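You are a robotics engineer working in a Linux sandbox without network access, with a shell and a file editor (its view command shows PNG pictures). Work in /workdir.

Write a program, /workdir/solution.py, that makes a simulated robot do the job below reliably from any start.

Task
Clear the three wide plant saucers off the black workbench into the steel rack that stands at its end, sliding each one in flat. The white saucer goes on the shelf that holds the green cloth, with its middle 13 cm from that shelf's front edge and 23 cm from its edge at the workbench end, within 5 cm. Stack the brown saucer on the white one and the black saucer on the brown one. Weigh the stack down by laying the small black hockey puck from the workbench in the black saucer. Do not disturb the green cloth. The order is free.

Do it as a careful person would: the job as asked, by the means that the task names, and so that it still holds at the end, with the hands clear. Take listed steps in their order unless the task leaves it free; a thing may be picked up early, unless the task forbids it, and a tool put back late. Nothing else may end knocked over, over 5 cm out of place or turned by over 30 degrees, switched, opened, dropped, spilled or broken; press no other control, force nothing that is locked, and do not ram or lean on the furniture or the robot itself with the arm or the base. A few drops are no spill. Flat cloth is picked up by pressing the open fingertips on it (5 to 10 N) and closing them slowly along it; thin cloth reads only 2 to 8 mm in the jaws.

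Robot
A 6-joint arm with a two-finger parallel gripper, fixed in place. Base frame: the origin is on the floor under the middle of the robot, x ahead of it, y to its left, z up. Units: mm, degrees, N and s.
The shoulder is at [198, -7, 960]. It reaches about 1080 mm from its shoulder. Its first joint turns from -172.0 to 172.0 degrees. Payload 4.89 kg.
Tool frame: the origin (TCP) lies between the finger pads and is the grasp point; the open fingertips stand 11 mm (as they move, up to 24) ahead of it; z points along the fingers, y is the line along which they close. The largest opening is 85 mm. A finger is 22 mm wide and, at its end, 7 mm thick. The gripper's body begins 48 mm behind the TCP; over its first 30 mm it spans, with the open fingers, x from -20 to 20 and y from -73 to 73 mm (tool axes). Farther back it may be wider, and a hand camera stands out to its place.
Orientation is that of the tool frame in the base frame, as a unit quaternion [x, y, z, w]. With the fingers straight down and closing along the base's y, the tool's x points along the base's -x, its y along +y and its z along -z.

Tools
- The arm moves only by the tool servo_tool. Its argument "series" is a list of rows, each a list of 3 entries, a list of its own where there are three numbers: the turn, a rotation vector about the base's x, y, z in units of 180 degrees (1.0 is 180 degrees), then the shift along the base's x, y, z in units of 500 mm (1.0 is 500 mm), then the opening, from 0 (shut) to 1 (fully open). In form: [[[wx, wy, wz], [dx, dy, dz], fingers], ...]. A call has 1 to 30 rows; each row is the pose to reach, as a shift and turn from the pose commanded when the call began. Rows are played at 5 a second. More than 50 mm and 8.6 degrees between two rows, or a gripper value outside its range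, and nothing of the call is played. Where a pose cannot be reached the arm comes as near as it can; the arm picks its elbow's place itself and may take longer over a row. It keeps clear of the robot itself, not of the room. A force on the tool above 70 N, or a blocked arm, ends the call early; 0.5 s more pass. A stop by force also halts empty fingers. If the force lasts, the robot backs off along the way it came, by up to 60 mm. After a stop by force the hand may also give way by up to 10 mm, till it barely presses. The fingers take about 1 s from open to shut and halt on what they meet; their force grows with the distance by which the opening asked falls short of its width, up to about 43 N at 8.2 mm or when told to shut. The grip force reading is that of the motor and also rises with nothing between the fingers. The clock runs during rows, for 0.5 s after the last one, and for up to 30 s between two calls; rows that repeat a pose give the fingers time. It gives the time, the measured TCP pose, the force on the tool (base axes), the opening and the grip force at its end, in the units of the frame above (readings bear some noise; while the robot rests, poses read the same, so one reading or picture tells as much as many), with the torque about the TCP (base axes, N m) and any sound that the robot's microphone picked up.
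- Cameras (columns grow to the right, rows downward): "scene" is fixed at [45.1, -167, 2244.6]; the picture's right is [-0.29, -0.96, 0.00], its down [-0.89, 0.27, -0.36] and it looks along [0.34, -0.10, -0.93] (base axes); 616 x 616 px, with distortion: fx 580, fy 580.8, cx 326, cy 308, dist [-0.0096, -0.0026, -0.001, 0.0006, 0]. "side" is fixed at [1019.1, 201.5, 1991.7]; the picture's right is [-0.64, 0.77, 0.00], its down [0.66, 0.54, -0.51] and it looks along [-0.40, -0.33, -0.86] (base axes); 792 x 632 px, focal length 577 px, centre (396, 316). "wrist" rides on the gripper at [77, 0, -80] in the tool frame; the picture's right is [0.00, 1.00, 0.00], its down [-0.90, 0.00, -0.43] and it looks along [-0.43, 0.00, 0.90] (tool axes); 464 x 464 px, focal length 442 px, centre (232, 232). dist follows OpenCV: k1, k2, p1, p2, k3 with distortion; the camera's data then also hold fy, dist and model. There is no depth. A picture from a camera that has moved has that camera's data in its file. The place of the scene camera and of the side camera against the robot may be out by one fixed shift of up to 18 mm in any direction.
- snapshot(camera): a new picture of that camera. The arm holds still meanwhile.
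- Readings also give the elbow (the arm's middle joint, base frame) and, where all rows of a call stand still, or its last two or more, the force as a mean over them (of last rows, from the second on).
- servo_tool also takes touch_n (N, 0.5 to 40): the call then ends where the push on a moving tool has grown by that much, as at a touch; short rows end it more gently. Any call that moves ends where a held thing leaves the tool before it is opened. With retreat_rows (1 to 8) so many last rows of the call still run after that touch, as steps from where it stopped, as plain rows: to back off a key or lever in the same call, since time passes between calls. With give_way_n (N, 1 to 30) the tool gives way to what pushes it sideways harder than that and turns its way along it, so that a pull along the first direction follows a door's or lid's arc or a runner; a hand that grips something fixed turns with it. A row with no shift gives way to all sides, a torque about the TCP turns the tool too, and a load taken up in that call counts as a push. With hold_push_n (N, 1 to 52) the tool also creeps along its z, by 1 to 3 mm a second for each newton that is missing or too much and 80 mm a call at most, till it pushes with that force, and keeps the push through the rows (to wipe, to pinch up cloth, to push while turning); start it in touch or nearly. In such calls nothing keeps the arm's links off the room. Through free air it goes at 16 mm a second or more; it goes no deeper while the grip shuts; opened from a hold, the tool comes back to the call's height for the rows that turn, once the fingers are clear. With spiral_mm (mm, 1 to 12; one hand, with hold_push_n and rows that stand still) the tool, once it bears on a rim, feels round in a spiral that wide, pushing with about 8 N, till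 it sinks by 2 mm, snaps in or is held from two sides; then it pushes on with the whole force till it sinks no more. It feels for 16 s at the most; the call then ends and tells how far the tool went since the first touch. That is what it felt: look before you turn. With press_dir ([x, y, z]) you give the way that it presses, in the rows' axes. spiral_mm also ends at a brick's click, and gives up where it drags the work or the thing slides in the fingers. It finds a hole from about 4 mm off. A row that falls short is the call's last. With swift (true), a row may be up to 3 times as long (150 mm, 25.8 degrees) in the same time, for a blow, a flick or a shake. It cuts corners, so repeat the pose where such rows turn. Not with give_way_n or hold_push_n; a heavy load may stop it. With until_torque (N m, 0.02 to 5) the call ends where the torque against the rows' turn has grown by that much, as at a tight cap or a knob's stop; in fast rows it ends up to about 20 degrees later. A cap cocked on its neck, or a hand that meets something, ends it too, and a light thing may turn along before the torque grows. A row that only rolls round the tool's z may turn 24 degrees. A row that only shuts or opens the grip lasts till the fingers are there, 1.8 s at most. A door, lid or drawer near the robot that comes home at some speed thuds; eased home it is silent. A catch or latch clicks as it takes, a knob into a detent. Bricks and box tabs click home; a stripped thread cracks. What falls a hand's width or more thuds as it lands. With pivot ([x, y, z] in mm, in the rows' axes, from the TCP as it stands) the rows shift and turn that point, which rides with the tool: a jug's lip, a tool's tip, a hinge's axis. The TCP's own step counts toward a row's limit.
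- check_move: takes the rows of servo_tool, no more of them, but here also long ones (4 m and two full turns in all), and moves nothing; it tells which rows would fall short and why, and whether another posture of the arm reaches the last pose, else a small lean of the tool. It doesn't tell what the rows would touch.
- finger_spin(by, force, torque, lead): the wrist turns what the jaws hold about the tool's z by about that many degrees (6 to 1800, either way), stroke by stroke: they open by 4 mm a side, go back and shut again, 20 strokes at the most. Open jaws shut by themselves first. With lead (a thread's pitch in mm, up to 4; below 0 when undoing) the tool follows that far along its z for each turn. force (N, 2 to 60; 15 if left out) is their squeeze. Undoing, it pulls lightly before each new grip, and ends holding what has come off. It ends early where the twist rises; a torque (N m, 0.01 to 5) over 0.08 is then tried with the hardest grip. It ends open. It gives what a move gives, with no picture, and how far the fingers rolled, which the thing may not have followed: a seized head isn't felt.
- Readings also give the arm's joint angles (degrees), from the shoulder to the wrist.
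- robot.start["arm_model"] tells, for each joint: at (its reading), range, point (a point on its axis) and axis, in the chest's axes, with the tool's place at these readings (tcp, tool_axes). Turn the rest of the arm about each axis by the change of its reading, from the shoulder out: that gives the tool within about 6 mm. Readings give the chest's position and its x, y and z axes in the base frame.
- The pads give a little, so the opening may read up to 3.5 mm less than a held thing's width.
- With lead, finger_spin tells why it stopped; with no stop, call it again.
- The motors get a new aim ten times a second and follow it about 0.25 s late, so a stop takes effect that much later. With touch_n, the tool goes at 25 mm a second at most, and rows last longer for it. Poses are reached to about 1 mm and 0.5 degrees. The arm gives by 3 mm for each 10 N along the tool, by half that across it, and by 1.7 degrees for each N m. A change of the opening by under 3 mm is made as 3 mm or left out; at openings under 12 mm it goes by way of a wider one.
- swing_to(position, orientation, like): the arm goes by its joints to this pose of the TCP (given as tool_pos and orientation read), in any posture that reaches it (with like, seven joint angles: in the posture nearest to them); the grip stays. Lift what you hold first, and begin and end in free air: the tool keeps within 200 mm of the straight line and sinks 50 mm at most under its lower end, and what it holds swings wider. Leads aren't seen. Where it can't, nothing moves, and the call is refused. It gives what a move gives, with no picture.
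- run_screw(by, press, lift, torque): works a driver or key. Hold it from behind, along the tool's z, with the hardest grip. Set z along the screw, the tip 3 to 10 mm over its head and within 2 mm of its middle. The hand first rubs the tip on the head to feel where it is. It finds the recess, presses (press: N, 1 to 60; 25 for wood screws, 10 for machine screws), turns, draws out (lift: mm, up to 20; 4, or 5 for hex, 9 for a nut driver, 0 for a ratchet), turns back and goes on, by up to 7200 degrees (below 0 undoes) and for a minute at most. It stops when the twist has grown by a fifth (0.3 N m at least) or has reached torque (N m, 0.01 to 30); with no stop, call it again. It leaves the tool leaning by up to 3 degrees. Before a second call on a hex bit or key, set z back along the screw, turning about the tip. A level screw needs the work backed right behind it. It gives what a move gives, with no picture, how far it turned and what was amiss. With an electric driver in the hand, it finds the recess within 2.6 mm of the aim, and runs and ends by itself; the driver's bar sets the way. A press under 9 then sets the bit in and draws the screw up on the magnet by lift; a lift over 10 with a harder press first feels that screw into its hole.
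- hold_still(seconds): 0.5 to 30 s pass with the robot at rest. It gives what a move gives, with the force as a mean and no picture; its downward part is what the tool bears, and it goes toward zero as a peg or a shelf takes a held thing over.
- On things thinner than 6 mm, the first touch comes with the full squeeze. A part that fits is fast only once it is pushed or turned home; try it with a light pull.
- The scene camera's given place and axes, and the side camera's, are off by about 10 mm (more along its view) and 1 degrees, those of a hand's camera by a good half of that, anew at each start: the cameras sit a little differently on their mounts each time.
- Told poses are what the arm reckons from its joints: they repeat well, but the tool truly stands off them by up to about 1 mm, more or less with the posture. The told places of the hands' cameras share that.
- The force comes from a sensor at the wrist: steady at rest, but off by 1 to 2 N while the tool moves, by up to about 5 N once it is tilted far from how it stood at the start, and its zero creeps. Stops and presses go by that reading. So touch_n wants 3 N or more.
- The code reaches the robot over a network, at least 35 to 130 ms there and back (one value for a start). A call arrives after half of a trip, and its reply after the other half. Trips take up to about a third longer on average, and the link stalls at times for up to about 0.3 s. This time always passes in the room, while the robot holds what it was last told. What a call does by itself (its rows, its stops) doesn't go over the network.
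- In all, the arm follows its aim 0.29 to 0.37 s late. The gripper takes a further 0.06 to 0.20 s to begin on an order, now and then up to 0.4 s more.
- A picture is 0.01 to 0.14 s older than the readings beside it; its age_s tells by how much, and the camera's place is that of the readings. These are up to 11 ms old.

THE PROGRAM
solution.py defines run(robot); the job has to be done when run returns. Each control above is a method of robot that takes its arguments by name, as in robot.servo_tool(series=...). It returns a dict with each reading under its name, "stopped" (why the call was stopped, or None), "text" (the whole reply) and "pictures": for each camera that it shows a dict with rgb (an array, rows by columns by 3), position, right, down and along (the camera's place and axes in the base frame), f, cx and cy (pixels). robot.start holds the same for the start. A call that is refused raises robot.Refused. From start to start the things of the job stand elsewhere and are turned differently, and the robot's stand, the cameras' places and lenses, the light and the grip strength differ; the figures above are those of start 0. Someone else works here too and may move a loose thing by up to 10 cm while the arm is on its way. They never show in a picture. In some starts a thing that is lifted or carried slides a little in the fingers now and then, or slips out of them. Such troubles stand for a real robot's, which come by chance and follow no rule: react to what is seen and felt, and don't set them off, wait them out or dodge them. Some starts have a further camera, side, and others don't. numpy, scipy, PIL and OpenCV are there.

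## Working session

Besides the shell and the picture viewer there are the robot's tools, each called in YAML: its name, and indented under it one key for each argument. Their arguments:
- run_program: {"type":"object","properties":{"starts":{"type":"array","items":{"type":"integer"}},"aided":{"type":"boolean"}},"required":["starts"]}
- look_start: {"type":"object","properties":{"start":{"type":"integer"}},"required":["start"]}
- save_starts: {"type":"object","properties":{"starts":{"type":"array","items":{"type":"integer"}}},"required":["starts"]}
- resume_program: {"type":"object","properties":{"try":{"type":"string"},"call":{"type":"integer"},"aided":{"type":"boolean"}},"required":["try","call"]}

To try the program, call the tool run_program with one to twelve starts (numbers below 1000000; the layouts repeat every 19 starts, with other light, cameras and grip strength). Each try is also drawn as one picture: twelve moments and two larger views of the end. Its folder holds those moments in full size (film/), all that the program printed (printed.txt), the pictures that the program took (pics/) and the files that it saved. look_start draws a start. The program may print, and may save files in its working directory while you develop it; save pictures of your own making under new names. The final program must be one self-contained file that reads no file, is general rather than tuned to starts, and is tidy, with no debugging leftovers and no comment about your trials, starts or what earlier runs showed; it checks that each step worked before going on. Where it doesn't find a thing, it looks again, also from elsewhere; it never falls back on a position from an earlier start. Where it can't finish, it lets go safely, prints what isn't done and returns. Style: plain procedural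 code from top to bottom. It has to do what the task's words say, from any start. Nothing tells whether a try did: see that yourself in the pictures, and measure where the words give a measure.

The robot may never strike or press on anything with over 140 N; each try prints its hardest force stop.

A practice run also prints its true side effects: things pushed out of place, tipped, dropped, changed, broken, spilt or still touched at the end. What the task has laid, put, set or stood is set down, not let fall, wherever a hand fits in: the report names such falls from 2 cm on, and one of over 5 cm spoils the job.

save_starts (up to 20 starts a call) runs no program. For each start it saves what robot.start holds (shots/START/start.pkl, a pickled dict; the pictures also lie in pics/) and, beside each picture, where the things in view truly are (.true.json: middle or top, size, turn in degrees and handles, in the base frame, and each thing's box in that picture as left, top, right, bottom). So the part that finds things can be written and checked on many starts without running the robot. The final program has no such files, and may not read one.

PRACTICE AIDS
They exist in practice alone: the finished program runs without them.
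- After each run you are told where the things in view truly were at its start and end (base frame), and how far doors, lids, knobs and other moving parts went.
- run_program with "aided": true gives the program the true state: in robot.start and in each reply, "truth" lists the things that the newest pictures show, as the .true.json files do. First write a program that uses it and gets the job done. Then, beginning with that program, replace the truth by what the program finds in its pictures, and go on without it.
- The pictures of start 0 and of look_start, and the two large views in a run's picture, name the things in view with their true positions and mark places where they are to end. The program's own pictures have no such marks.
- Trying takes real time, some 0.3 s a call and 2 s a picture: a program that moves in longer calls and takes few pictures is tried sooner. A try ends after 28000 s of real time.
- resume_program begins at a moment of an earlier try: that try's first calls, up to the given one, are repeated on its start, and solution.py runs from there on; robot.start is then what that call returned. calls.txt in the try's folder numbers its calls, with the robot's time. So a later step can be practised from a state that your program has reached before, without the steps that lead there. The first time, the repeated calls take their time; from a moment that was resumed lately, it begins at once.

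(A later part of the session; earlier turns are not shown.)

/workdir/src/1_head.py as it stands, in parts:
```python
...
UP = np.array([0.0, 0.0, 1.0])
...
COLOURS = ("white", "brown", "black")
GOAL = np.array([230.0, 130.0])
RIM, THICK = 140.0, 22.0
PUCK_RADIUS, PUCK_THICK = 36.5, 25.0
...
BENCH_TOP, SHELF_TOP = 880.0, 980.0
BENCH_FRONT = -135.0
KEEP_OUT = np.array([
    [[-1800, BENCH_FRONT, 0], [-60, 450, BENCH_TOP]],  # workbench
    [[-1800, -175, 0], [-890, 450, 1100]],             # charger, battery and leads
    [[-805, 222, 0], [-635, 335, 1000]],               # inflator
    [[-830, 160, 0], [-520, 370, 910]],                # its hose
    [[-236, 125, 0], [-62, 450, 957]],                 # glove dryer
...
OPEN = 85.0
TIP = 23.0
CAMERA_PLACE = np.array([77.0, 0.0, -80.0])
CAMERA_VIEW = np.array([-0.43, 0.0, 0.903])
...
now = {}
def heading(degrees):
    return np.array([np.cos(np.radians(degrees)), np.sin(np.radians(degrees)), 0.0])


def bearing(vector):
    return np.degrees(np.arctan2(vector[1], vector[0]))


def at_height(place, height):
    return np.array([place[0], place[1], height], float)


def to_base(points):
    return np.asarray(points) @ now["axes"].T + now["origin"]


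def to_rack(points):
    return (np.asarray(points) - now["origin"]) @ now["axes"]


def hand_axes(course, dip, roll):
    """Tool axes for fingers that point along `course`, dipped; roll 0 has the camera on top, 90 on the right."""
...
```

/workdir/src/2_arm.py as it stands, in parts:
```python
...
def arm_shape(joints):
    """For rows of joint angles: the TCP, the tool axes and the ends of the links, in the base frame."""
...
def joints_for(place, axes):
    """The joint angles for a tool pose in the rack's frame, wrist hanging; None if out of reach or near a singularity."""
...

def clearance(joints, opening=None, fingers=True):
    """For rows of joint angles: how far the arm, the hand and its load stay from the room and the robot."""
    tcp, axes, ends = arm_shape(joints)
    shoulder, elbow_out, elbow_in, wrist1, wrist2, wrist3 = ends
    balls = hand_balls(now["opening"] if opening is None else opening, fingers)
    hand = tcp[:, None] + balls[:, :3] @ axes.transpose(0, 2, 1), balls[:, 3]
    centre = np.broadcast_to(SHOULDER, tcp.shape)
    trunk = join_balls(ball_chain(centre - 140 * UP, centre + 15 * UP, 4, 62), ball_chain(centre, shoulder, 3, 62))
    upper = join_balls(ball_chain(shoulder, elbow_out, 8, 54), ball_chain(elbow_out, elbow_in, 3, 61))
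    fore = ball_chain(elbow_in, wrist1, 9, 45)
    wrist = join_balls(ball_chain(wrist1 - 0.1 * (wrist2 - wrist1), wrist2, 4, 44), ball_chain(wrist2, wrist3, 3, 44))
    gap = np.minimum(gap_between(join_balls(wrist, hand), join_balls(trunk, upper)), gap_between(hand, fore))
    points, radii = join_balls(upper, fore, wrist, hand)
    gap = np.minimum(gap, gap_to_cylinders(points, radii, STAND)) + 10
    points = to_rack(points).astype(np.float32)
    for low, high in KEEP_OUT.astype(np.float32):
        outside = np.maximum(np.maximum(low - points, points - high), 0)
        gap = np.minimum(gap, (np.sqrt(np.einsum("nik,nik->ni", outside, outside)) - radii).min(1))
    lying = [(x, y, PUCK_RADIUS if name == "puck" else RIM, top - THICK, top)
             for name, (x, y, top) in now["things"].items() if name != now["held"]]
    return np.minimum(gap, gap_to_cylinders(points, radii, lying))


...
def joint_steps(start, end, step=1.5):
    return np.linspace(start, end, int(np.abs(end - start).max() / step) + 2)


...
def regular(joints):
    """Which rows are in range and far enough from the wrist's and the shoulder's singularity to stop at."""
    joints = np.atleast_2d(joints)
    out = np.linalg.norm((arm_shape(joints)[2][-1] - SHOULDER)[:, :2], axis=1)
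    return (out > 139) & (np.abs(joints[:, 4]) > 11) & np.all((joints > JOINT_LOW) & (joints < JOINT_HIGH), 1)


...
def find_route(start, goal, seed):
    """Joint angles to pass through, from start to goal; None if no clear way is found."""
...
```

```bash
cd /workdir; cat > src/3_move.py <<'E'

# ---------------------------------------------------------------- moving

def note(reply):
    """Keep the readings of a reply; tell whether its call ran to the end."""
    now["joints"] = np.delete(np.array(reply["joint angles"], float), 2)
    now["tcp"] = np.array(reply["tool_pos"], float)
    now["turn"] = Rotation.from_quat(reply["orientation"])
    now["width"] = reply["width"]
    now["force"] = np.array(reply["contact_force"], float)
    return not reply["stopped"]


def hand_place():
    return to_rack(now["tcp"])


def hand_ahead():
    return now["turn"].as_matrix()[:, 2] @ now["axes"]


def glide(robot, place, axes=None, opening=None, step=20.0, rest=0, **options):
    """Move the TCP along a straight line; tell whether it arrived without a stop."""
    if opening is not None:
        now["opening"] = opening
    shift = to_base(place) - now["tcp"]
    turn = np.zeros(3)
    if axes is not None:
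        turn = (Rotation.from_matrix(now["axes"] @ axes) * now["turn"].inv()).as_rotvec(degrees=True)
    count = int(min(30 - rest, max(np.linalg.norm(shift) / step, np.linalg.norm(turn) / 6) + 1))
    shares = [k / count for k in range(1, count + 1)] + [1.0] * rest
    rows = [[(turn * s / 180).tolist(), (shift * s / 500).tolist(), now["opening"] / OPEN] for s in shares]
    return note(robot.servo_tool(series=rows, **options)) and np.linalg.norm(hand_place() - place) < 4


def set_jaws(robot, opening):
    if opening != now["opening"]:
        glide(robot, hand_place(), opening=opening, rest=5)


def holding():
    """Whether the jaws still stand on the thing that they took."""
    return now["width"] > (60 if now["held"] == "puck" else 7)


def follow(robot, route):
    """Swing along a route in short pieces; tell whether its end was reached."""
    for start, end in zip(route, route[1:]):
        steps = joint_steps(start, end, 1.0)[1:]
        stops = regular(steps)
        stops[-1] = True
        while len(steps):
            allowed = np.flatnonzero(stops)
            reach = len(steps) / np.ceil(len(steps) / 36)
            k = allowed[np.abs(allowed + 1 - reach).argmin()]
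            tcp, axes, _ = arm_shape(steps[k])
            try:
                reply = robot.swing_to(position=tcp[0].tolist(), like=np.insert(steps[k], 2, 0).tolist(),
                                       orientation=Rotation.from_matrix(axes[0]).as_quat().tolist())
            except robot.Refused as why:
                trace("refused", steps[k], why)
                return False
            if not note(reply) or np.abs(now["joints"] - steps[k]).max() > 5 or (now["held"] and not holding()):
                trace("swing off", steps[k], now["joints"], reply["stopped"], now["width"])
                return False
            steps, stops = steps[k + 1:], stops[k + 1:]
    return True


def travel(robot, place, axes):
    """Go through free air to a pose; tell whether it was reached, with the load if there is one."""
    goal = joints_for(place, axes)
    for seed in range(4):
        if goal is None or (now["held"] and not holding()):
            return False
        route = find_route(now["joints"], goal, seed)
        if route is None:
            trace("no route", now["joints"], goal)
            return False
        if follow(robot, route):
            return True
    return False


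def roominess(places, axes, opening, without=None, fingers=False):
    """The least clearance over some poses of the hand, leaving one thing out; far below zero if out of reach."""
    joints = [joints_for(place, axes) for place in places]
    if any(row is None for row in joints):
        return -1000.0
    return clearance(joints, opening, fingers, without).min()


def best_of(options):
    """Of tuples that begin with a clearance and a cost, the rest of the cheapest one, counting tightness as a cost."""
    usable = [(cost + 600 / room, k) for k, (room, cost, *_) in enumerate(options) if room > 6]
    return options[min(usable)[1]][2:] if usable else None


def look_at(robot, spot, course, slope, distance, roll=0):
    """A wrist picture of `spot`, taken as nearly as the arm allows along the given line of sight."""
    options = []
    for aside, lower, farther in itertools.product(range(-40, 41, 8), (-6, 0, 6, 12, 18), (-50, 0, 50)):
        axes = hand_axes(course + aside, slope - lower - 25 * np.cos(np.radians(roll)), roll)
        place = spot - axes @ (CAMERA_VIEW * (distance + farther) + CAMERA_PLACE)
        room = roominess([place], axes, OPEN, fingers=True) - 15
        options.append((room, abs(aside) + 2 * abs(lower) + abs(farther) / 5, place, axes))
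    pose = best_of(options)
    if pose is None or not travel(robot, *pose):
        return None
    set_jaws(robot, OPEN)
    return snapshot(robot, "wrist")

E
python3 - <<'E'
s=open('/workdir/src/2_arm.py').read()
s=s.replace("def clearance(joints, opening=None, fingers=True):","def clearance(joints, opening=None, fingers=True, without=None):").replace('if name != now["held"]]','if name not in (now["held"], without)]')
open('/workdir/src/2_arm.py','w').write(s)
E
cat > src/5_job.py <<'E'

# ---------------------------------------------------------------- the saucers

def pinch_depth():
    """How far the fingertips reach over the rim: the saucer thickens inwards."""
    return (now["width"] - 9.3) / 0.36


def deepest_seat(course, depth):
    """How far behind an edge a saucer's middle may lie for the lower finger to stay off that surface."""
    return (RIM - depth - 4) * heading(course)[1] - 11 * abs(heading(course)[0])


def side_room(name, place):
    """How far a saucer lying at `place` on the bench is from the things and furniture beside it."""
    gaps = [np.linalg.norm(np.maximum(np.maximum(low[:2] - place[:2], place[:2] - high[:2]), 0)) - RIM - 6
            for low, high in KEEP_OUT[2:] if low[2] < BENCH_TOP]
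    gaps += [np.linalg.norm(other[:2] - place[:2]) - RIM - (PUCK_RADIUS if key == "puck" else RIM - 4)
             for key, other in now["things"].items() if key != name and other[2] < SHELF_TOP]
    return min(gaps)


def pinch_poses(top, course):
    """The TCP's places for pinching a saucer's rim: above, before it, on it, lifted."""
    on = top - heading(course) * (RIM + TIP - PINCH) - UP * 9.5
    before = on - heading(course) * (PINCH + 12)
    return [before + UP * 45, before, on, on + UP * 45]


def choose_pinch(name):
    """The hand's course for a saucer on the bench, and where the saucer has to lie for it."""
    top = now["things"][name]
    options = []
    for course, aside, out in itertools.product(range(42, 133, 3), (0, -20, 20, -50, 50, -100, 100), (0, 10, 20)):
        seat = top + [aside, 0, 0]
        seat[1] = min(top[1], BENCH_FRONT + deepest_seat(course, PINCH)) - out
        moved = np.linalg.norm(seat - top)
        if moved < 5:
            seat, moved = top, 0
        elif side_room(name, seat) < 2 or seat[1] < BENCH_FRONT + 55 or seat[0] > -130:
            continue
        cramped = max(0, -side_room(name, seat))
        room = roominess(pinch_poses(seat, course), hand_axes(course, 0, 90), 34, name)
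        options.append((room, moved / 2 + 15 * (moved > 0) + 8 * cramped + abs(course - 90) / 5, course, seat))
    return best_of(options)


def drag(robot, name, to):
    """Slide a saucer by pressing the shut fingertips on its top."""
    top = now["things"][name]
    shift = at_height(to - top, 0)
    spot = top + shift / np.linalg.norm(shift) * 20
    options = []
    for course, dip in itertools.product(range(40, 131, 10), (20, 30, 40, 50)):
        axes = hand_axes(course, dip, 0)
        start = spot - axes @ [-11, 0, TIP]
        room = roominess([start + UP * 35, start, start + shift, start + shift + UP * 35], axes, 0)
        options.append((room, abs(dip - 40) / 2 + abs(course - 80) / 10, start, axes))
    choice = best_of(options)
    if choice is None or not travel(robot, choice[0] + UP * 35, choice[1]):
        return False
    start, axes = choice
    glide(robot, start + UP * 8, axes, opening=0, step=6, rest=2, touch_n=8)
    glide(robot, start - UP * 6, axes, step=2, touch_n=5)
    touched = abs(hand_place()[2] - start[2]) < 4
    trace("drag touch", hand_place() - start)
    if touched:
        glide(robot, hand_place(), axes, rest=3, hold_push_n=9, press_dir=[0, 0, -1])
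        glide(robot, hand_place() + shift, axes, step=4, rest=1, hold_push_n=9, press_dir=[0, 0, -1])
    glide(robot, at_height(hand_place(), start[2] + 35), axes)
    return touched


def take_saucer(robot, name):
    """One try at getting a saucer off the bench; tell whether it is in the hand."""
    for _ in range(6):
        if not find_saucer(robot, name):
            return False
        choice = choose_pinch(name)
        trace("pinch", name, now["things"][name], choice)
        if choice is None:
            return False
        course, seat = choice
        if np.array_equal(seat, now["things"][name]):
            break
        drag(robot, name, seat - [0, 3, 0])
    else:
        return False
    axes = hand_axes(course, 0, 90)
    above, before, on, lifted = pinch_poses(seat, course)
    if not travel(robot, above, axes):
        return False
    if glide(robot, before, axes, opening=34, step=8, rest=1, touch_n=8):
        glide(robot, on, axes, step=4, touch_n=6)
        set_jaws(robot, 0)
        trace("pinched", hand_place() - on, pinch_depth())
        if abs(pinch_depth() - PINCH) < 8:
            now["held"] = name
            glide(robot, hand_place() + UP * 45, axes, step=8)
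            trace("lifted", pinch_depth())
            if holding():
                return True
            now["held"] = None
            glide(robot, above, axes, opening=34)
            return False
        set_jaws(robot, 34)
        glide(robot, before, axes, step=10)
    glide(robot, above, axes)
    return False


def push_poses(top, to, course):
    """The TCP's places for pushing a saucer's rim with the shut fingertips: above, before it, at the end."""
    way = heading(bearing(to - top))
    corner = 11 * np.clip(way @ heading(course + 90) * 12, -1, 1) * heading(course + 90)
    tip = -way * RIM - corner - heading(course) * TIP - UP * 3
    before = top + tip - way * 12
    return [before + UP * 40, before, at_height(to, top[2]) + tip]


def choose_landing(target, depth, level):
    """The hand's course and the place to set a saucer down: short of `target`, so that the lower finger is free."""
    options = []
    for course, skew in itertools.product(range(45, 91, 3), (0, 12, 24)):
        way, axes = heading(course + skew), hand_axes(course, 0, 90)
        back = (depth + 5) / heading(skew)[0] if level else (target[1] - deepest_seat(course, depth)) / way[1]
        seat = target - way * max(back, 0)
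        on = seat - heading(course) * (RIM + TIP - depth) - UP * (now["width"] / 2 + 0.3)
        off = on - heading(course) * (depth + 15)
        room = min(roominess([on, off, off + UP * 40] + push_poses(seat - way, target, course), axes, 30),
                   roominess([on + UP * 35], axes, 18, fingers=True))
        options.append((room, back / 5 + skew / 2, course, seat, on, off))
    return best_of(options)


def set_saucer_down(robot, name, target, level):
    """Carry the held saucer flat into the rack and let go of it there; tell whether that was done."""
    for _ in range(3):
        depth = pinch_depth()
        choice = choose_landing(target, depth, level)
        trace("landing", name, depth, choice)
        if choice is None:
            return False
        course, seat, on, off = choice
        axes = hand_axes(course, 0, 90)
        if not travel(robot, on + UP * 35, axes):
            return False
        if abs(pinch_depth() - depth) < 3:
            break
    glide(robot, on + UP * 8, axes, step=7, touch_n=8)
    glide(robot, on - UP * 5, axes, step=2, touch_n=4)
    trace("landed", hand_place() - on, pinch_depth())
    now["things"][name], now["held"] = seat, None
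    set_jaws(robot, 30)
    glide(robot, off, axes, step=8)
    glide(robot, off + UP * 40, axes)
    return True


def push(robot, name, to):
    """Slide a saucer in the rack by pushing on its rim; tell whether the hand could get behind it."""
    top = now["things"][name]
    options = []
    for course in range(42, 121, 3):
        skew = abs(course - bearing(to - top))
        if skew < 45:
            places = push_poses(top, to, course)
            options.append((roominess(places, hand_axes(course, 0, 90), 0, name), skew, course, places))
    choice = best_of(options)
    trace("push", name, top, to, choice and choice[0])
    if choice is None:
        return False
    course, (above, before, end) = choice
    axes = hand_axes(course, 0, 90)
    if not travel(robot, above, axes):
        return False
    set_jaws(robot, 0)
    if glide(robot, before, axes, step=8, touch_n=6):
        glide(robot, end, axes, step=4, touch_n=12)
        glide(robot, hand_place() - heading(course) * 25, axes, step=10)
    glide(robot, hand_place() + UP * 40, axes)
    return True


def seat_saucer(robot, name, target):
    """Slide the top saucer in the rack until it is seen at `target`."""
    for _ in range(5):
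        if not find_in_rack(robot, name, target):
            return False
        if np.linalg.norm(now["things"][name] - target) < 8:
            return True
        if not push(robot, name, target):
            drag(robot, name, target)
    return False


# ---------------------------------------------------------------- the puck

def puck_poses(foot, axes):
    """The TCP's places for gripping or releasing the puck standing at `foot`: back, on it, lifted."""
    on = foot + UP * (2.5 - (axes @ [-11, 0, 15])[2])
    return [on - axes[:, 2] * 65 + UP * 15, on, on + UP * 25]


def take_puck(robot):
    """One try at getting the puck off the bench; tell whether it is in the hand."""
    if not find_puck(robot):
        return False
    foot = now["things"]["puck"] - UP * PUCK_THICK
    options = []
    for course in range(20, 151, 5):
        axes = hand_axes(course, PUCK_DIP, 0)
        options.append((roominess(puck_poses(foot, axes), axes, OPEN, "puck"), abs(course - 90) / 10, axes))
    trace("puck", [(20 + 5 * k, int(o[0])) for k, o in enumerate(options) if o[0] > -100])
    choice = best_of(options)
    if choice is None:
        return False
    axes = choice[0]
    back, on, lifted = puck_poses(foot, axes)
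    if not travel(robot, back, axes):
        return False
    set_jaws(robot, OPEN)
    snapshot(robot, "wrist")
    if glide(robot, on, axes, step=5, touch_n=6):
        set_jaws(robot, 0)
        now["held"] = "puck"
        trace("puck width", now["width"])
        if holding() and glide(robot, on + UP * 50, axes, step=10) and holding():
            return True
        now["held"] = None
    glide(robot, back, axes, opening=OPEN, step=10)
    return False


def set_puck_down(robot, top):
    """Lay the held puck on the saucer whose middle is at `top`; tell whether that was done."""
    options = []
    for course, short in itertools.product(range(42, 100, 3), (0, 10, 20)):
        axes = hand_axes(course, PUCK_DIP, 0)
        places = puck_poses(top - heading(course) * short, axes)
        options.append((roominess(places, axes, OPEN, "black"), short, axes, places))
    trace("puck landing", max(o[0] for o in options))
    choice = best_of(options)
    if choice is None or not travel(robot, choice[1][2], choice[0]):
        return False
    axes, (back, on, _) = choice
    glide(robot, on - UP * 8, axes, step=2.5, touch_n=4)
    trace("puck landed", hand_place() - on, now["width"])
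    now["things"]["puck"], now["held"] = at_height(on, top[2] + PUCK_THICK), None
    set_jaws(robot, OPEN)
    glide(robot, back, axes, step=10)
    return True


def run(robot):
    now.update(held=None, opening=OPEN, things={})
    note(robot.start)
    find_workplace(robot)
    for level, name in enumerate(COLOURS):
        target = at_height(now["things"][COLOURS[level - 1]] if level else GOAL, SHELF_TOP + THICK * (level + 1))
        for _ in range(3):
            if take_saucer(robot, name) and set_saucer_down(robot, name, target, level):
                break
            if now["held"] and holding():
                return trace("STUCK")
            now["held"] = None
        else:
            return trace("FAILED", name)
        trace("seated", seat_saucer(robot, name, target))
    for _ in range(3):
        if take_puck(robot) and set_puck_down(robot, now["things"]["black"]):
            break
        if now["held"] and holding():
            return trace("STUCK")
        now["held"] = None
    find_in_rack(robot, "black", now["things"]["black"])
    trace("DONE")
E
cat >> src/1_head.py <<'E'
E
sed -i 's/^TIP = 23.0/TIP = 23.0\nPINCH = 25.0\nPUCK_DIP = 21.0/' src/1_head.py
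cat > src/4_stub.py <<'E'

import pickle
def snapshot(robot, cam):
    r = robot.snapshot(camera=cam)
    DATA.append(dict(pic=r["pictures"][cam], cam=cam, tag=now.get("tag"), truth=true_things(), tcp=now["tcp"], quat=now["turn"].as_quat(), width=now["width"], axes=now["axes"], origin=now["origin"]))
    pickle.dump(DATA, open("data.pkl", "wb"))
    return r["pictures"][cam]
DATA = []
def true_things():
    return {k: v.copy() for k, v in TRUE["things"].items()}
def find_workplace(robot):
    now["axes"], now["origin"] = TRUE["axes"], TRUE["origin"]
    now["things"] = true_things()
    now["tag"] = "rackfront"; look_at(robot, np.array([200, 90, SHELF_TOP]), 70, 45, 560)
    now["tag"] = "rackend"; look_at(robot, np.array([90, 190, SHELF_TOP]), 45, 42, 520)
    now["tag"] = "cal"; look_at(robot, now["things"]["brown"], 80, 50, 520, 60)
    now["tag"] = "cal"; look_at(robot, now["things"]["brown"], 120, 50, 520, -60)
def find_saucer(robot, name):
    now["tag"] = "bench " + name
    if look_at(robot, now["things"][name] - [0, 20, 0], 90, 68, 500) is None: trace("NO LOOK")
    now["things"][name] = true_things()[name]
    return abs(now["things"][name][2] - 902) < 5
def find_in_rack(robot, name, target):
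    now["tag"] = "rack " + name
    if look_at(robot, target - [10, 20, 0], 70, 45, 520) is None: trace("NO LOOK")
    now["things"].update({k: v for k, v in true_things().items() if v[2] > 990})
    return abs(now["things"][name][2] - target[2]) < 5
def find_puck(robot):
    now["tag"] = "puck"
    if look_at(robot, np.array([-350, 240, 900.]), 90, 58, 500) is None: trace("NO LOOK")
    now["things"]["puck"] = true_things()["puck"]
    return True

E
cat > src/9_debug.py <<'E'

# ---- development only
import time as _time
np.set_printoptions(precision=1, suppress=True, linewidth=220)
TRUE = {"things": {}, "t": 0, "n": 0, "tilt": {}}
_LOG = []
def trace(*a):
    _LOG.append("%d %.0fs " % (TRUE["n"], TRUE["t"]) + " ".join(("%.1f" % x if isinstance(x, float) else str(x)) for x in a).replace("array", "").replace("np.float64", ""))
    open("log.txt", "w").write("\n".join(_LOG) + "\n")
def _truth(r, what):
    TRUE["t"] = r.get("time_s", TRUE["t"])
    if "truth" not in r: return
    if "axes" not in TRUE:
        sh = [x for x in r["truth"] if "shelf" in x["name"]][0]
        TRUE["axes"] = Rotation.from_euler("z", sh["yaw"], degrees=True).as_matrix()
        TRUE["origin"] = at_height(sh["top"], 0) + TRUE["axes"] @ [-340, -210, 0]
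    xs = [x for x in r["truth"] if x["name"] == "plant saucer"] + [x for x in r["truth"] if "puck" in x["name"]] + [x for x in r["truth"] if "glass cloth" in x["name"]]
    if len(xs) != 5: return
    for k, x in zip(COLOURS + ("puck", "cloth"), xs):
        p = (np.array(x["centre"], float) - TRUE["origin"]) @ TRUE["axes"] + UP * (12.5 if k == "puck" else 11)
        old = TRUE["things"].get(k) if k != "cloth" else TRUE.get("cloth")
        if k == now.get("held") and "tool_pos" in r:
            rel = (np.array(x["centre"], float) - r["tool_pos"]) @ Rotation.from_quat(r["orientation"]).as_matrix()
            if TRUE.get("relk") == k and np.linalg.norm(rel - TRUE["rel"]) > 4: trace("  #in hand", k, what, TRUE["rel"], "->", rel, "at", p, "tilt", x["tilt"], "w", r["width"], r["stopped"])
            if TRUE.get("relk") != k or np.linalg.norm(rel - TRUE["rel"]) > 4: TRUE["rel"], TRUE["relk"] = rel, k
        elif old is not None and np.linalg.norm(p - old) > 2.5:
            trace("  #moved", k, what, old, "->", p, "tilt", x.get("tilt"), "hand", (np.array(r.get("tool_pos", now["tcp"])) - TRUE["origin"]) @ TRUE["axes"])
        if k == "cloth": TRUE["cloth"] = p
        else: TRUE["things"][k] = p
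    if not now.get("held"): TRUE["relk"] = None
class _Spy:
    def __init__(s, robot): s.r = robot; s.start = robot.start; s.Refused = robot.Refused; _truth(robot.start, "start")
    def __getattr__(s, name):
        def call(**k):
            TRUE["n"] += 1
            r = getattr(s.r, name)(**k); _truth(r, name)
            if r.get("stopped") and "as much as was" not in r["stopped"]: trace("  #stopped", name, r["stopped"])
            return r
        return call
_run = run
def run(robot):
    t = _time.process_time()
    try: _run(_Spy(robot))
    finally: trace("END", {k: v.round().astype(int).tolist() for k, v in TRUE["things"].items()}, "cpu", _time.process_time() - t)
E
cat src/1_head.py src/2_arm.py src/3_move.py src/4_stub.py src/5_job.py src/9_debug.py > solution.py; python3 -c "import solution"
```

```text
(no output)
```

run_program:
  starts: [3]
  aided: true

```text
start 3: the program ran to its end; ended at 329 s after 195 calls; force stops 0; side effects: none; picture: runs/006_start3/film.png
truly, at the start (base frame, mm): plant saucer middle [600.0, -10.0, 891.0], turned 90.0 degrees; car care rack third shelf top [830.0, -510.0, 980.0], turned -90.0 degrees; plant saucer middle [600.0, 275.0, 891.0], turned 90.0 degrees; plant saucer middle [580.0, 560.0, 891.0], turned 90.0 degrees; hockey puck middle [907.0, 178.0, 893.0], turned -14.0 degrees; glass cloth middle [818.0, -647.0, 983.0], its own corners [[911.0, -745.0, 983.0], [916.0, -560.0, 984.0], [730.0, -553.0, 983.0], [725.0, -738.0, 983.0]], 100% lying open; glove dryer switch middle [739.0, -75.0, 916.0], turned to -0.0 degrees (shut 0.0, open 50.0); glove dryer middle [847.0, -20.0, 917.0], turned -90.0 degrees
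truly, at the end (base frame, mm): plant saucer middle [753.0, -400.0, 991.0], turned 113.0 degrees; car care rack third shelf top [830.0, -510.0, 980.0], turned -90.0 degrees; plant saucer middle [754.0, -400.0, 1013.0], turned 81.0 degrees; plant saucer middle [758.0, -388.0, 1035.0], turned 70.0 degrees; hockey puck middle [728.0, -411.0, 1059.0], turned 14.0 degrees; glass cloth middle [818.0, -647.0, 983.0], its own corners [[911.0, -745.0, 983.0], [916.0, -560.0, 984.0], [730.0, -553.0, 983.0], [725.0, -738.0, 983.0]], 100% lying open; car towel middle [819.0, -368.0, 1371.0], its own corners [[986.0, -466.0, 1363.0], [988.0, -460.0, 1369.0], [989.0, -451.0, 1376.0], [971.0, -464.0, 1380.0]], 26% lying open
truly, parts that move: glove dryer switch turns from 0 (shut) to 50 (open) degrees: -0 at the start, -0 to -0 on the way, -0 at the end; reflectors drawer slides from 0 (shut) to 105 (open) mm: 0 at the start, 0 to 0 on the way, -0 at the end; chain links drawer slides from 0 (shut) to 105 (open) mm: 0 at the start, 0 to 0 on the way, 0 at the end; toggles drawer slides from 0 (shut) to 105 (open) mm: 0 at the start, 0 to 0 on the way, 0 at the end; cable ends drawer slides from 0 (shut) to 105 (open) mm: 0 at the start, 0 to 0 on the way, 0 at the end; spoke nuts drawer slides from 0 (shut) to 105 (open) mm: 0 at the start, 0 to 0 on the way, 0 at the end; coin cells drawer slides from 0 (shut) to 105 (open) mm: 0 at the start, 0 to 0 on the way, 0 at the end; tube patches drawer slides from 0 (shut) to 105 (open) mm: 0 at the start, 0 to 0 on the way, 0 at the end
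```

```bash
cd /workdir; d=$(ls -d runs/* | tail -1); ls $d; cut -c1-220 $(find $d -name log.txt)
```

```text
calls.txt
data.pkl
film
film.png
log.txt
pics
printed.txt
solution.py
22 27s pinch white [-160.  -20.  902.] (66, ([-160. ,  -38.1,  902. ]))
26 34s drag touch [-0.1  0.4  0.1]
28 38s   #moved white servo_tool [-160.  -20.  902.] -> [-160.  -40.  902.] tilt 0 hand [-161.5  -70.   925.4]
33 45s pinch white [-161.  -41.  902.] (66, ([-161.,  -41.,  902.]))
40 61s pinched [-0.4 -0.3  0.1] 26.7
41 62s lifted 26.7
41 62s landing white 26.7 (87, ([ 228.9,  108.6, 1002. ]), ([221.7, -27.5, 992.2]), ([219.6, -69.1, 992.2]))
51 79s landed [-0.1 -0.4 -0. ] 26.7
60 94s push white [ 229.  110. 1002.] [ 230.  130. 1002.] 87
67 108s   #moved white servo_tool [ 229.  110. 1002.] -> [ 230.  132. 1002.] tilt 0 hand [222.5 -32.6 999.5]
75 120s seated True
80 126s pinch brown [-445.  -20.  902.] (90, ([-445.,  -20.,  902.]))
88 143s pinched [ 0.1 -0.4  0.2] 25.3
89 144s lifted 25.3
89 144s landing brown 25.3 (81, ([ 225.3,  102.1, 1024. ]), ([ 203.7,  -33.9, 1014.5]), ([ 197.4,  -73.7, 1014.5]))
100 163s landed [ 0.5  0.5 -0.1] 25.3
108 176s push brown [ 226.  103. 1024.] [ 230.  132. 1024.] 81
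114 190s   #moved brown servo_tool [ 226.  103. 1024.] -> [ 230.  133. 1024.] tilt 0 hand [ 209.4  -29.8 1020.7]
121 200s seated True
126 207s pinch black [-730.  -40.  902.] (102, ([-730.,  -40.,  902.]))
133 223s pinched [-0.3 -0.  -0.3] 30.0
134 225s lifted 30.0
134 225s landing black 30.0 (81, ([ 224.5,   98.4, 1046. ]), ([ 203.7,  -32.9, 1035.7]), ([ 196.7,  -77.4, 1035.7]))
137 230s refused [   8.5  -37.2   96.4  -30.8 -126.9   90. ] it found no way there; nothing moved
138 230s refused [   2.3  -46.1  113.   -23.1 -120.9   90. ] it found no way there; nothing moved
139 230s refused [   4.   -47.5  117.8  -19.7 -126.    90. ] it found no way there; nothing moved
147 249s landed [ 0.2  0.4 -0.1] 30.0
156 263s push black [ 226.  103. 1046.] [ 230.  133. 1046.] 81
163 278s   #moved black servo_tool [ 226.  103. 1046.] -> [ 230.  138. 1046.] tilt 0 hand [ 210.8  -29.7 1042.4]
171 290s seated True
176 296s puck [(50, 12), (55, 12), (60, 12), (65, 12), (70, 12), (75, 12), (80, 12), (85, 12), (90, 12), (95, 12), (100, 12), (105, 9), (110, 1), (115, -6), (120, -17), (125, -28), (130, -35), (135, -36), (140, -39), (14
181 306s puck width 69.5
182 307s puck landing 33.6
183 311s   #in hand puck swing_to [-4.9  0.1  4.8] -> [-8.8  0.   0.2] at [-222.   217.  1309.5] tilt 38 w 69.2 None
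189 320s   #moved black swing_to [ 230.  138. 1046.] -> [ 218.  140. 1046.] tilt 0 hand [ 228.9  137.3 1092.4]
190 321s puck landed [-2.6  0.3 28.6] 69.2
191 323s   #moved black servo_tool [ 216.  141. 1046.] -> [ 218.  138. 1046.] tilt 0 hand [ 229.9  137.9 1092.2]
191 323s   #moved puck servo_tool [ 228.   135.  1097.5] -> [ 241.   108.  1071.5] tilt 0 hand [ 229.9  137.9 1092.2]
195 329s DONE
195 329s END {'white': [230, 133, 1002], 'brown': [230, 134, 1024], 'black': [218, 138, 1046], 'puck': [241, 108, 1072]} cpu 22.1
```

```bash
cd /workdir; cat > src/x_exp.py <<'E'

def run(robot):
    now.update(held=None, opening=OPEN, things={})
    note(robot.start)
    now["axes"], now["origin"] = TRUE["axes"], TRUE["origin"]
    now["things"] = true_things()
    def tilt():
        r = robot.snapshot(camera="wrist"); x=[x for x in r["truth"] if "puck" in x["name"]][0]
        return x["tilt"], ((np.array(x["centre"]) - now["tcp"]) @ now["turn"].as_matrix()).round().tolist()
    for dip, high, fwd, op in [(21,0,0,0),(21,5,0,0),(21,0,8,0),(21,-3,8,0),(35,0,0,0),(21,0,0,68)]:
        foot = true_things()["puck"] - UP*25; now["things"] = true_things()
        axes = hand_axes(85, dip, 0)
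        back,on,lifted = [p + UP*high + axes[:,2]*fwd*np.array([1,1,0]) for p in puck_poses(foot, axes)]
        travel(robot, back+UP*30, axes); glide(robot, back, axes); glide(robot, on, axes, step=10); set_jaws(robot, op); now["held"]="puck"
        glide(robot, on+UP*12, axes, step=6); a=tilt()
        robot.hold_still(seconds=15); b=tilt()
        for k in range(2):
            glide(robot, on+UP*100-[0,80,0], axes, step=45); glide(robot, on+UP*30, axes, step=45)
        trace("puck", dip, high, fwd, op, now["width"], a, b, tilt())
        glide(robot, on-UP*3, axes, step=3, touch_n=4); now["held"]=None; set_jaws(robot, OPEN); glide(robot, back, axes); glide(robot, back+UP*60, axes)
    # which tucked, level postures does swing_to take?
    def go(q):
        q=np.array([q[0],q[1],q[2],q[1]+q[2]-90,q[3],90.]); tcp, axes, ends = arm_shape(q)
        try: r = robot.swing_to(position=tcp[0].tolist(), like=np.insert(q, 2, 0).tolist(), orientation=Rotation.from_matrix(axes[0]).as_quat().tolist()); note(r); res = "ok %s" % (now["joints"]-q).round()
        except robot.Refused as why:
            w=(Rotation.from_matrix(axes[0]) * now["turn"].inv()).as_rotvec(degrees=True)
            res = "REFUSED " + robot.check_move(series=[[(w/180).tolist(), ((tcp[0]-now["tcp"])/500).tolist(), 0.2]])["text"][:150]
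        trace(q, int(clearance(q)[0]), res)
    q=np.array([0,-15,125,20,-120,90.]); set_jaws(robot,18); follow(robot, find_route(now["joints"], q, 0))
    for a1 in (0,-40):
        for a2,a3 in [(-15,125),(-25,125),(-35,125),(-45,125),(-55,125),(-45,115),(-35,100),(-45,105),(-55,105),(-64,107),(-35,125),(-15,125)]:
            go([a1,a2,a3,-120])
E
cat src/1_head.py src/2_arm.py src/3_move.py src/4_stub.py src/5_job.py src/x_exp.py src/9_debug.py > solution.py; cat > lg.sh <<'E'
#!/bin/bash
# lg.sh N [pattern]: logs of the last N runs
for d in $(ls -d /workdir/runs/*/ | tail -${1:-1}); do echo "== $(basename $d)"; grep -E "${2:-.}" $d/log.txt | cut -c1-${3:-200}; done
E
chmod +x lg.sh
```

```text
(no output)
```

run_program:
  starts: [3]
  aided: true

```text
start 3: the program ran to its end; ended at 273 s after 135 calls; force stops 0; side effects: none; picture: runs/007_start3/film.png
truly, at the start (base frame, mm): plant saucer middle [600.0, -10.0, 891.0], turned 90.0 degrees; car care rack third shelf top [830.0, -510.0, 980.0], turned -90.0 degrees; plant saucer middle [600.0, 275.0, 891.0], turned 90.0 degrees; plant saucer middle [580.0, 560.0, 891.0], turned 90.0 degrees; hockey puck middle [907.0, 178.0, 893.0], turned -14.0 degrees; glass cloth middle [818.0, -647.0, 983.0], its own corners [[911.0, -745.0, 983.0], [916.0, -560.0, 984.0], [730.0, -553.0, 983.0], [725.0, -738.0, 983.0]], 100% lying open; glove dryer switch middle [739.0, -75.0, 916.0], turned to -0.0 degrees (shut 0.0, open 50.0); glove dryer middle [847.0, -20.0, 917.0], turned -90.0 degrees
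truly, at the end (base frame, mm): plant saucer middle [600.0, -10.0, 891.0], turned 90.0 degrees; car care rack third shelf top [830.0, -510.0, 980.0], turned -90.0 degrees; plant saucer middle [600.0, 275.0, 891.0], turned 90.0 degrees; plant saucer middle [580.0, 560.0, 891.0], turned 90.0 degrees; hockey puck middle [917.0, 178.0, 893.0], turned -12.0 degrees; glass cloth middle [818.0, -647.0, 983.0], its own corners [[911.0, -745.0, 983.0], [916.0, -560.0, 984.0], [730.0, -553.0, 983.0], [725.0, -738.0, 983.0]], 100% lying open; glove dryer switch middle [739.0, -75.0, 916.0], turned to -0.0 degrees (shut 0.0, open 50.0)
truly, parts that move: glove dryer switch turns from 0 (shut) to 50 (open) degrees: -0 at the start, -0 to -0 on the way, -0 at the end; rack bolts drawer slides from 0 (shut) to 105 (open) mm: 0 at the start, 0 to 0 on the way, 0 at the end; axle nuts drawer slides from 0 (shut) to 105 (open) mm: 0 at the start, 0 to 0 on the way, 0 at the end; test clips drawer slides from 0 (shut) to 105 (open) mm: 0 at the start, 0 to 0 on the way, 0 at the end; trailer pins drawer slides from 0 (shut) to 105 (open) mm: 0 at the start, 0 to 0 on the way, 0 at the end; tube patches drawer slides from 0 (shut) to 105 (open) mm: 0 at the start, 0 to 0 on the way, 0 at the end; staples drawer slides from 0 (shut) to 105 (open) mm: 0 at the start, 0 to 0 on the way, 0 at the end; brake springs drawer slides from 0 (shut) to 105 (open) mm: 0 at the start, 0 to 0 on the way, 0 at the end
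```

```bash
cd /workdir; ./lg.sh 1 . 230
```

```text
== 007_start3
18 38s puck 21 0 0 0 69.2 (1, [-5.0, -0.0, 4.0]) (1, [-5.0, -0.0, 4.0]) (1, [-5.0, 1.0, 4.0])
35 75s puck 21 5 0 0 69.5 (0, [-10.0, 1.0, 6.0]) (0, [-10.0, 1.0, 6.0]) (0, [-11.0, -0.0, 6.0])
52 114s puck 21 0 8 0 69.2 (0, [-7.0, 0.0, -2.0]) (0, [-7.0, 0.0, -2.0]) (0, [-8.0, 0.0, -2.0])
69 152s puck 21 -3 8 0 69.2 (2, [-6.0, 0.0, -2.0]) (2, [-5.0, 0.0, -2.0]) (1, [-6.0, 1.0, -2.0])
86 190s puck 35 0 0 0 69.5 (1, [-6.0, -0.0, 6.0]) (1, [-6.0, -0.0, 6.0]) (0, [-6.0, 1.0, 6.0])
103 228s puck 21 0 0 68 71.6 (0, [-6.0, 0.0, 4.0]) (0, [-6.0, 0.0, 4.0]) (0, [-6.0, 0.0, 4.0])
112 244s [   0.  -15.  125.   20. -120.   90.] 69 ok [ 0. -0.  0. -0.  0.  0.]
113 246s [   0.  -25.  125.   10. -120.   90.] 69 ok [-0. -0.  0.  0.  0.  0.]
114 247s [   0.  -35.  125.    0. -120.   90.] 69 ok [ 0. -0.  0. -0.  0.  0.]
115 248s [   0.  -45.  125.  -10. -120.   90.] 69 ok [-0. -0.  0. -0.  0.  0.]
116 249s [   0.  -55.  125.  -20. -120.   90.] 50 ok [ 0.  0.  0.  0. -0.  0.]
117 250s [   0.  -45.  115.  -20. -120.   90.] 69 ok [ 0.  0. -0. -0. -0.  0.]
118 251s [   0.  -35.  100.  -25. -120.   90.] 69 ok [ 0.  0. -0. -0. -0.  0.]
119 253s [   0.  -45.  105.  -30. -120.   90.] 69 ok [-1. -0.  0. -0.  1.  0.]
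120 254s [   0.  -55.  105.  -40. -120.   90.] 50 ok [ 0.  0.  0.  0. -0.  0.]
121 255s [   0.  -64.  107.  -47. -120.   90.] 17 ok [-0.  0.  0.  0.  0.  0.]
122 257s [   0.  -35.  125.    0. -120.   90.] 69 ok [ 0.  0.  0.  0. -0.  0.]
123 258s [   0.  -15.  125.   20. -120.   90.] 69 ok [ 0.  0. -0.  0. -0.  0.]
124 260s [ -40.  -15.  125.   20. -120.   90.] 69 ok [-0. -0.  0. -0.  0.  0.]
125 261s [ -40.  -25.  125.   10. -120.   90.] 69 ok [-0.  0. -0. -0.  0.  0.]
126 262s [ -40.  -35.  125.    0. -120.   90.] 69 ok [-0. -0.  0. -0.  0.  0.]
127 263s [ -40.  -45.  125.  -10. -120.   90.] 69 ok [-0. -0.  0. -0.  0.  0.]
128 264s [ -40.  -55.  125.  -20. -120.   90.] 69 ok [-2. -1.  0. -1.  2.  0.]
129 266s [ -40.  -45.  115.  -20. -120.   90.] 69 ok [ 0.  0. -0. -0.  0.  0.]
130 267s [ -40.  -35.  100.  -25. -120.   90.] 69 ok [-0.  0. -0. -0.  0.  0.]
131 268s [ -40.  -45.  105.  -30. -120.   90.] 69 ok [-0. -0.  0. -0.  1.  0.]
132 269s [ -40.  -55.  105.  -40. -120.   90.] 67 ok [ 1.  0.  0.  0. -0.  0.]
133 270s [ -40.  -64.  107.  -47. -120.   90.] 63 ok [0. 0. 0. 0. 0. 0.]
134 272s [ -40.  -35.  125.    0. -120.   90.] 69 ok [0. 0. 0. 0. 0. 0.]
135 273s [ -40.  -15.  125.   20. -120.   90.] 69 ok [ 0.  0. -0.  0. -0.  0.]
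135 273s END {'white': [-160, -20, 902], 'brown': [-445, -20, 902], 'black': [-730, -40, 902], 'puck': [-348, 297, 906]} cpu 0.6
```

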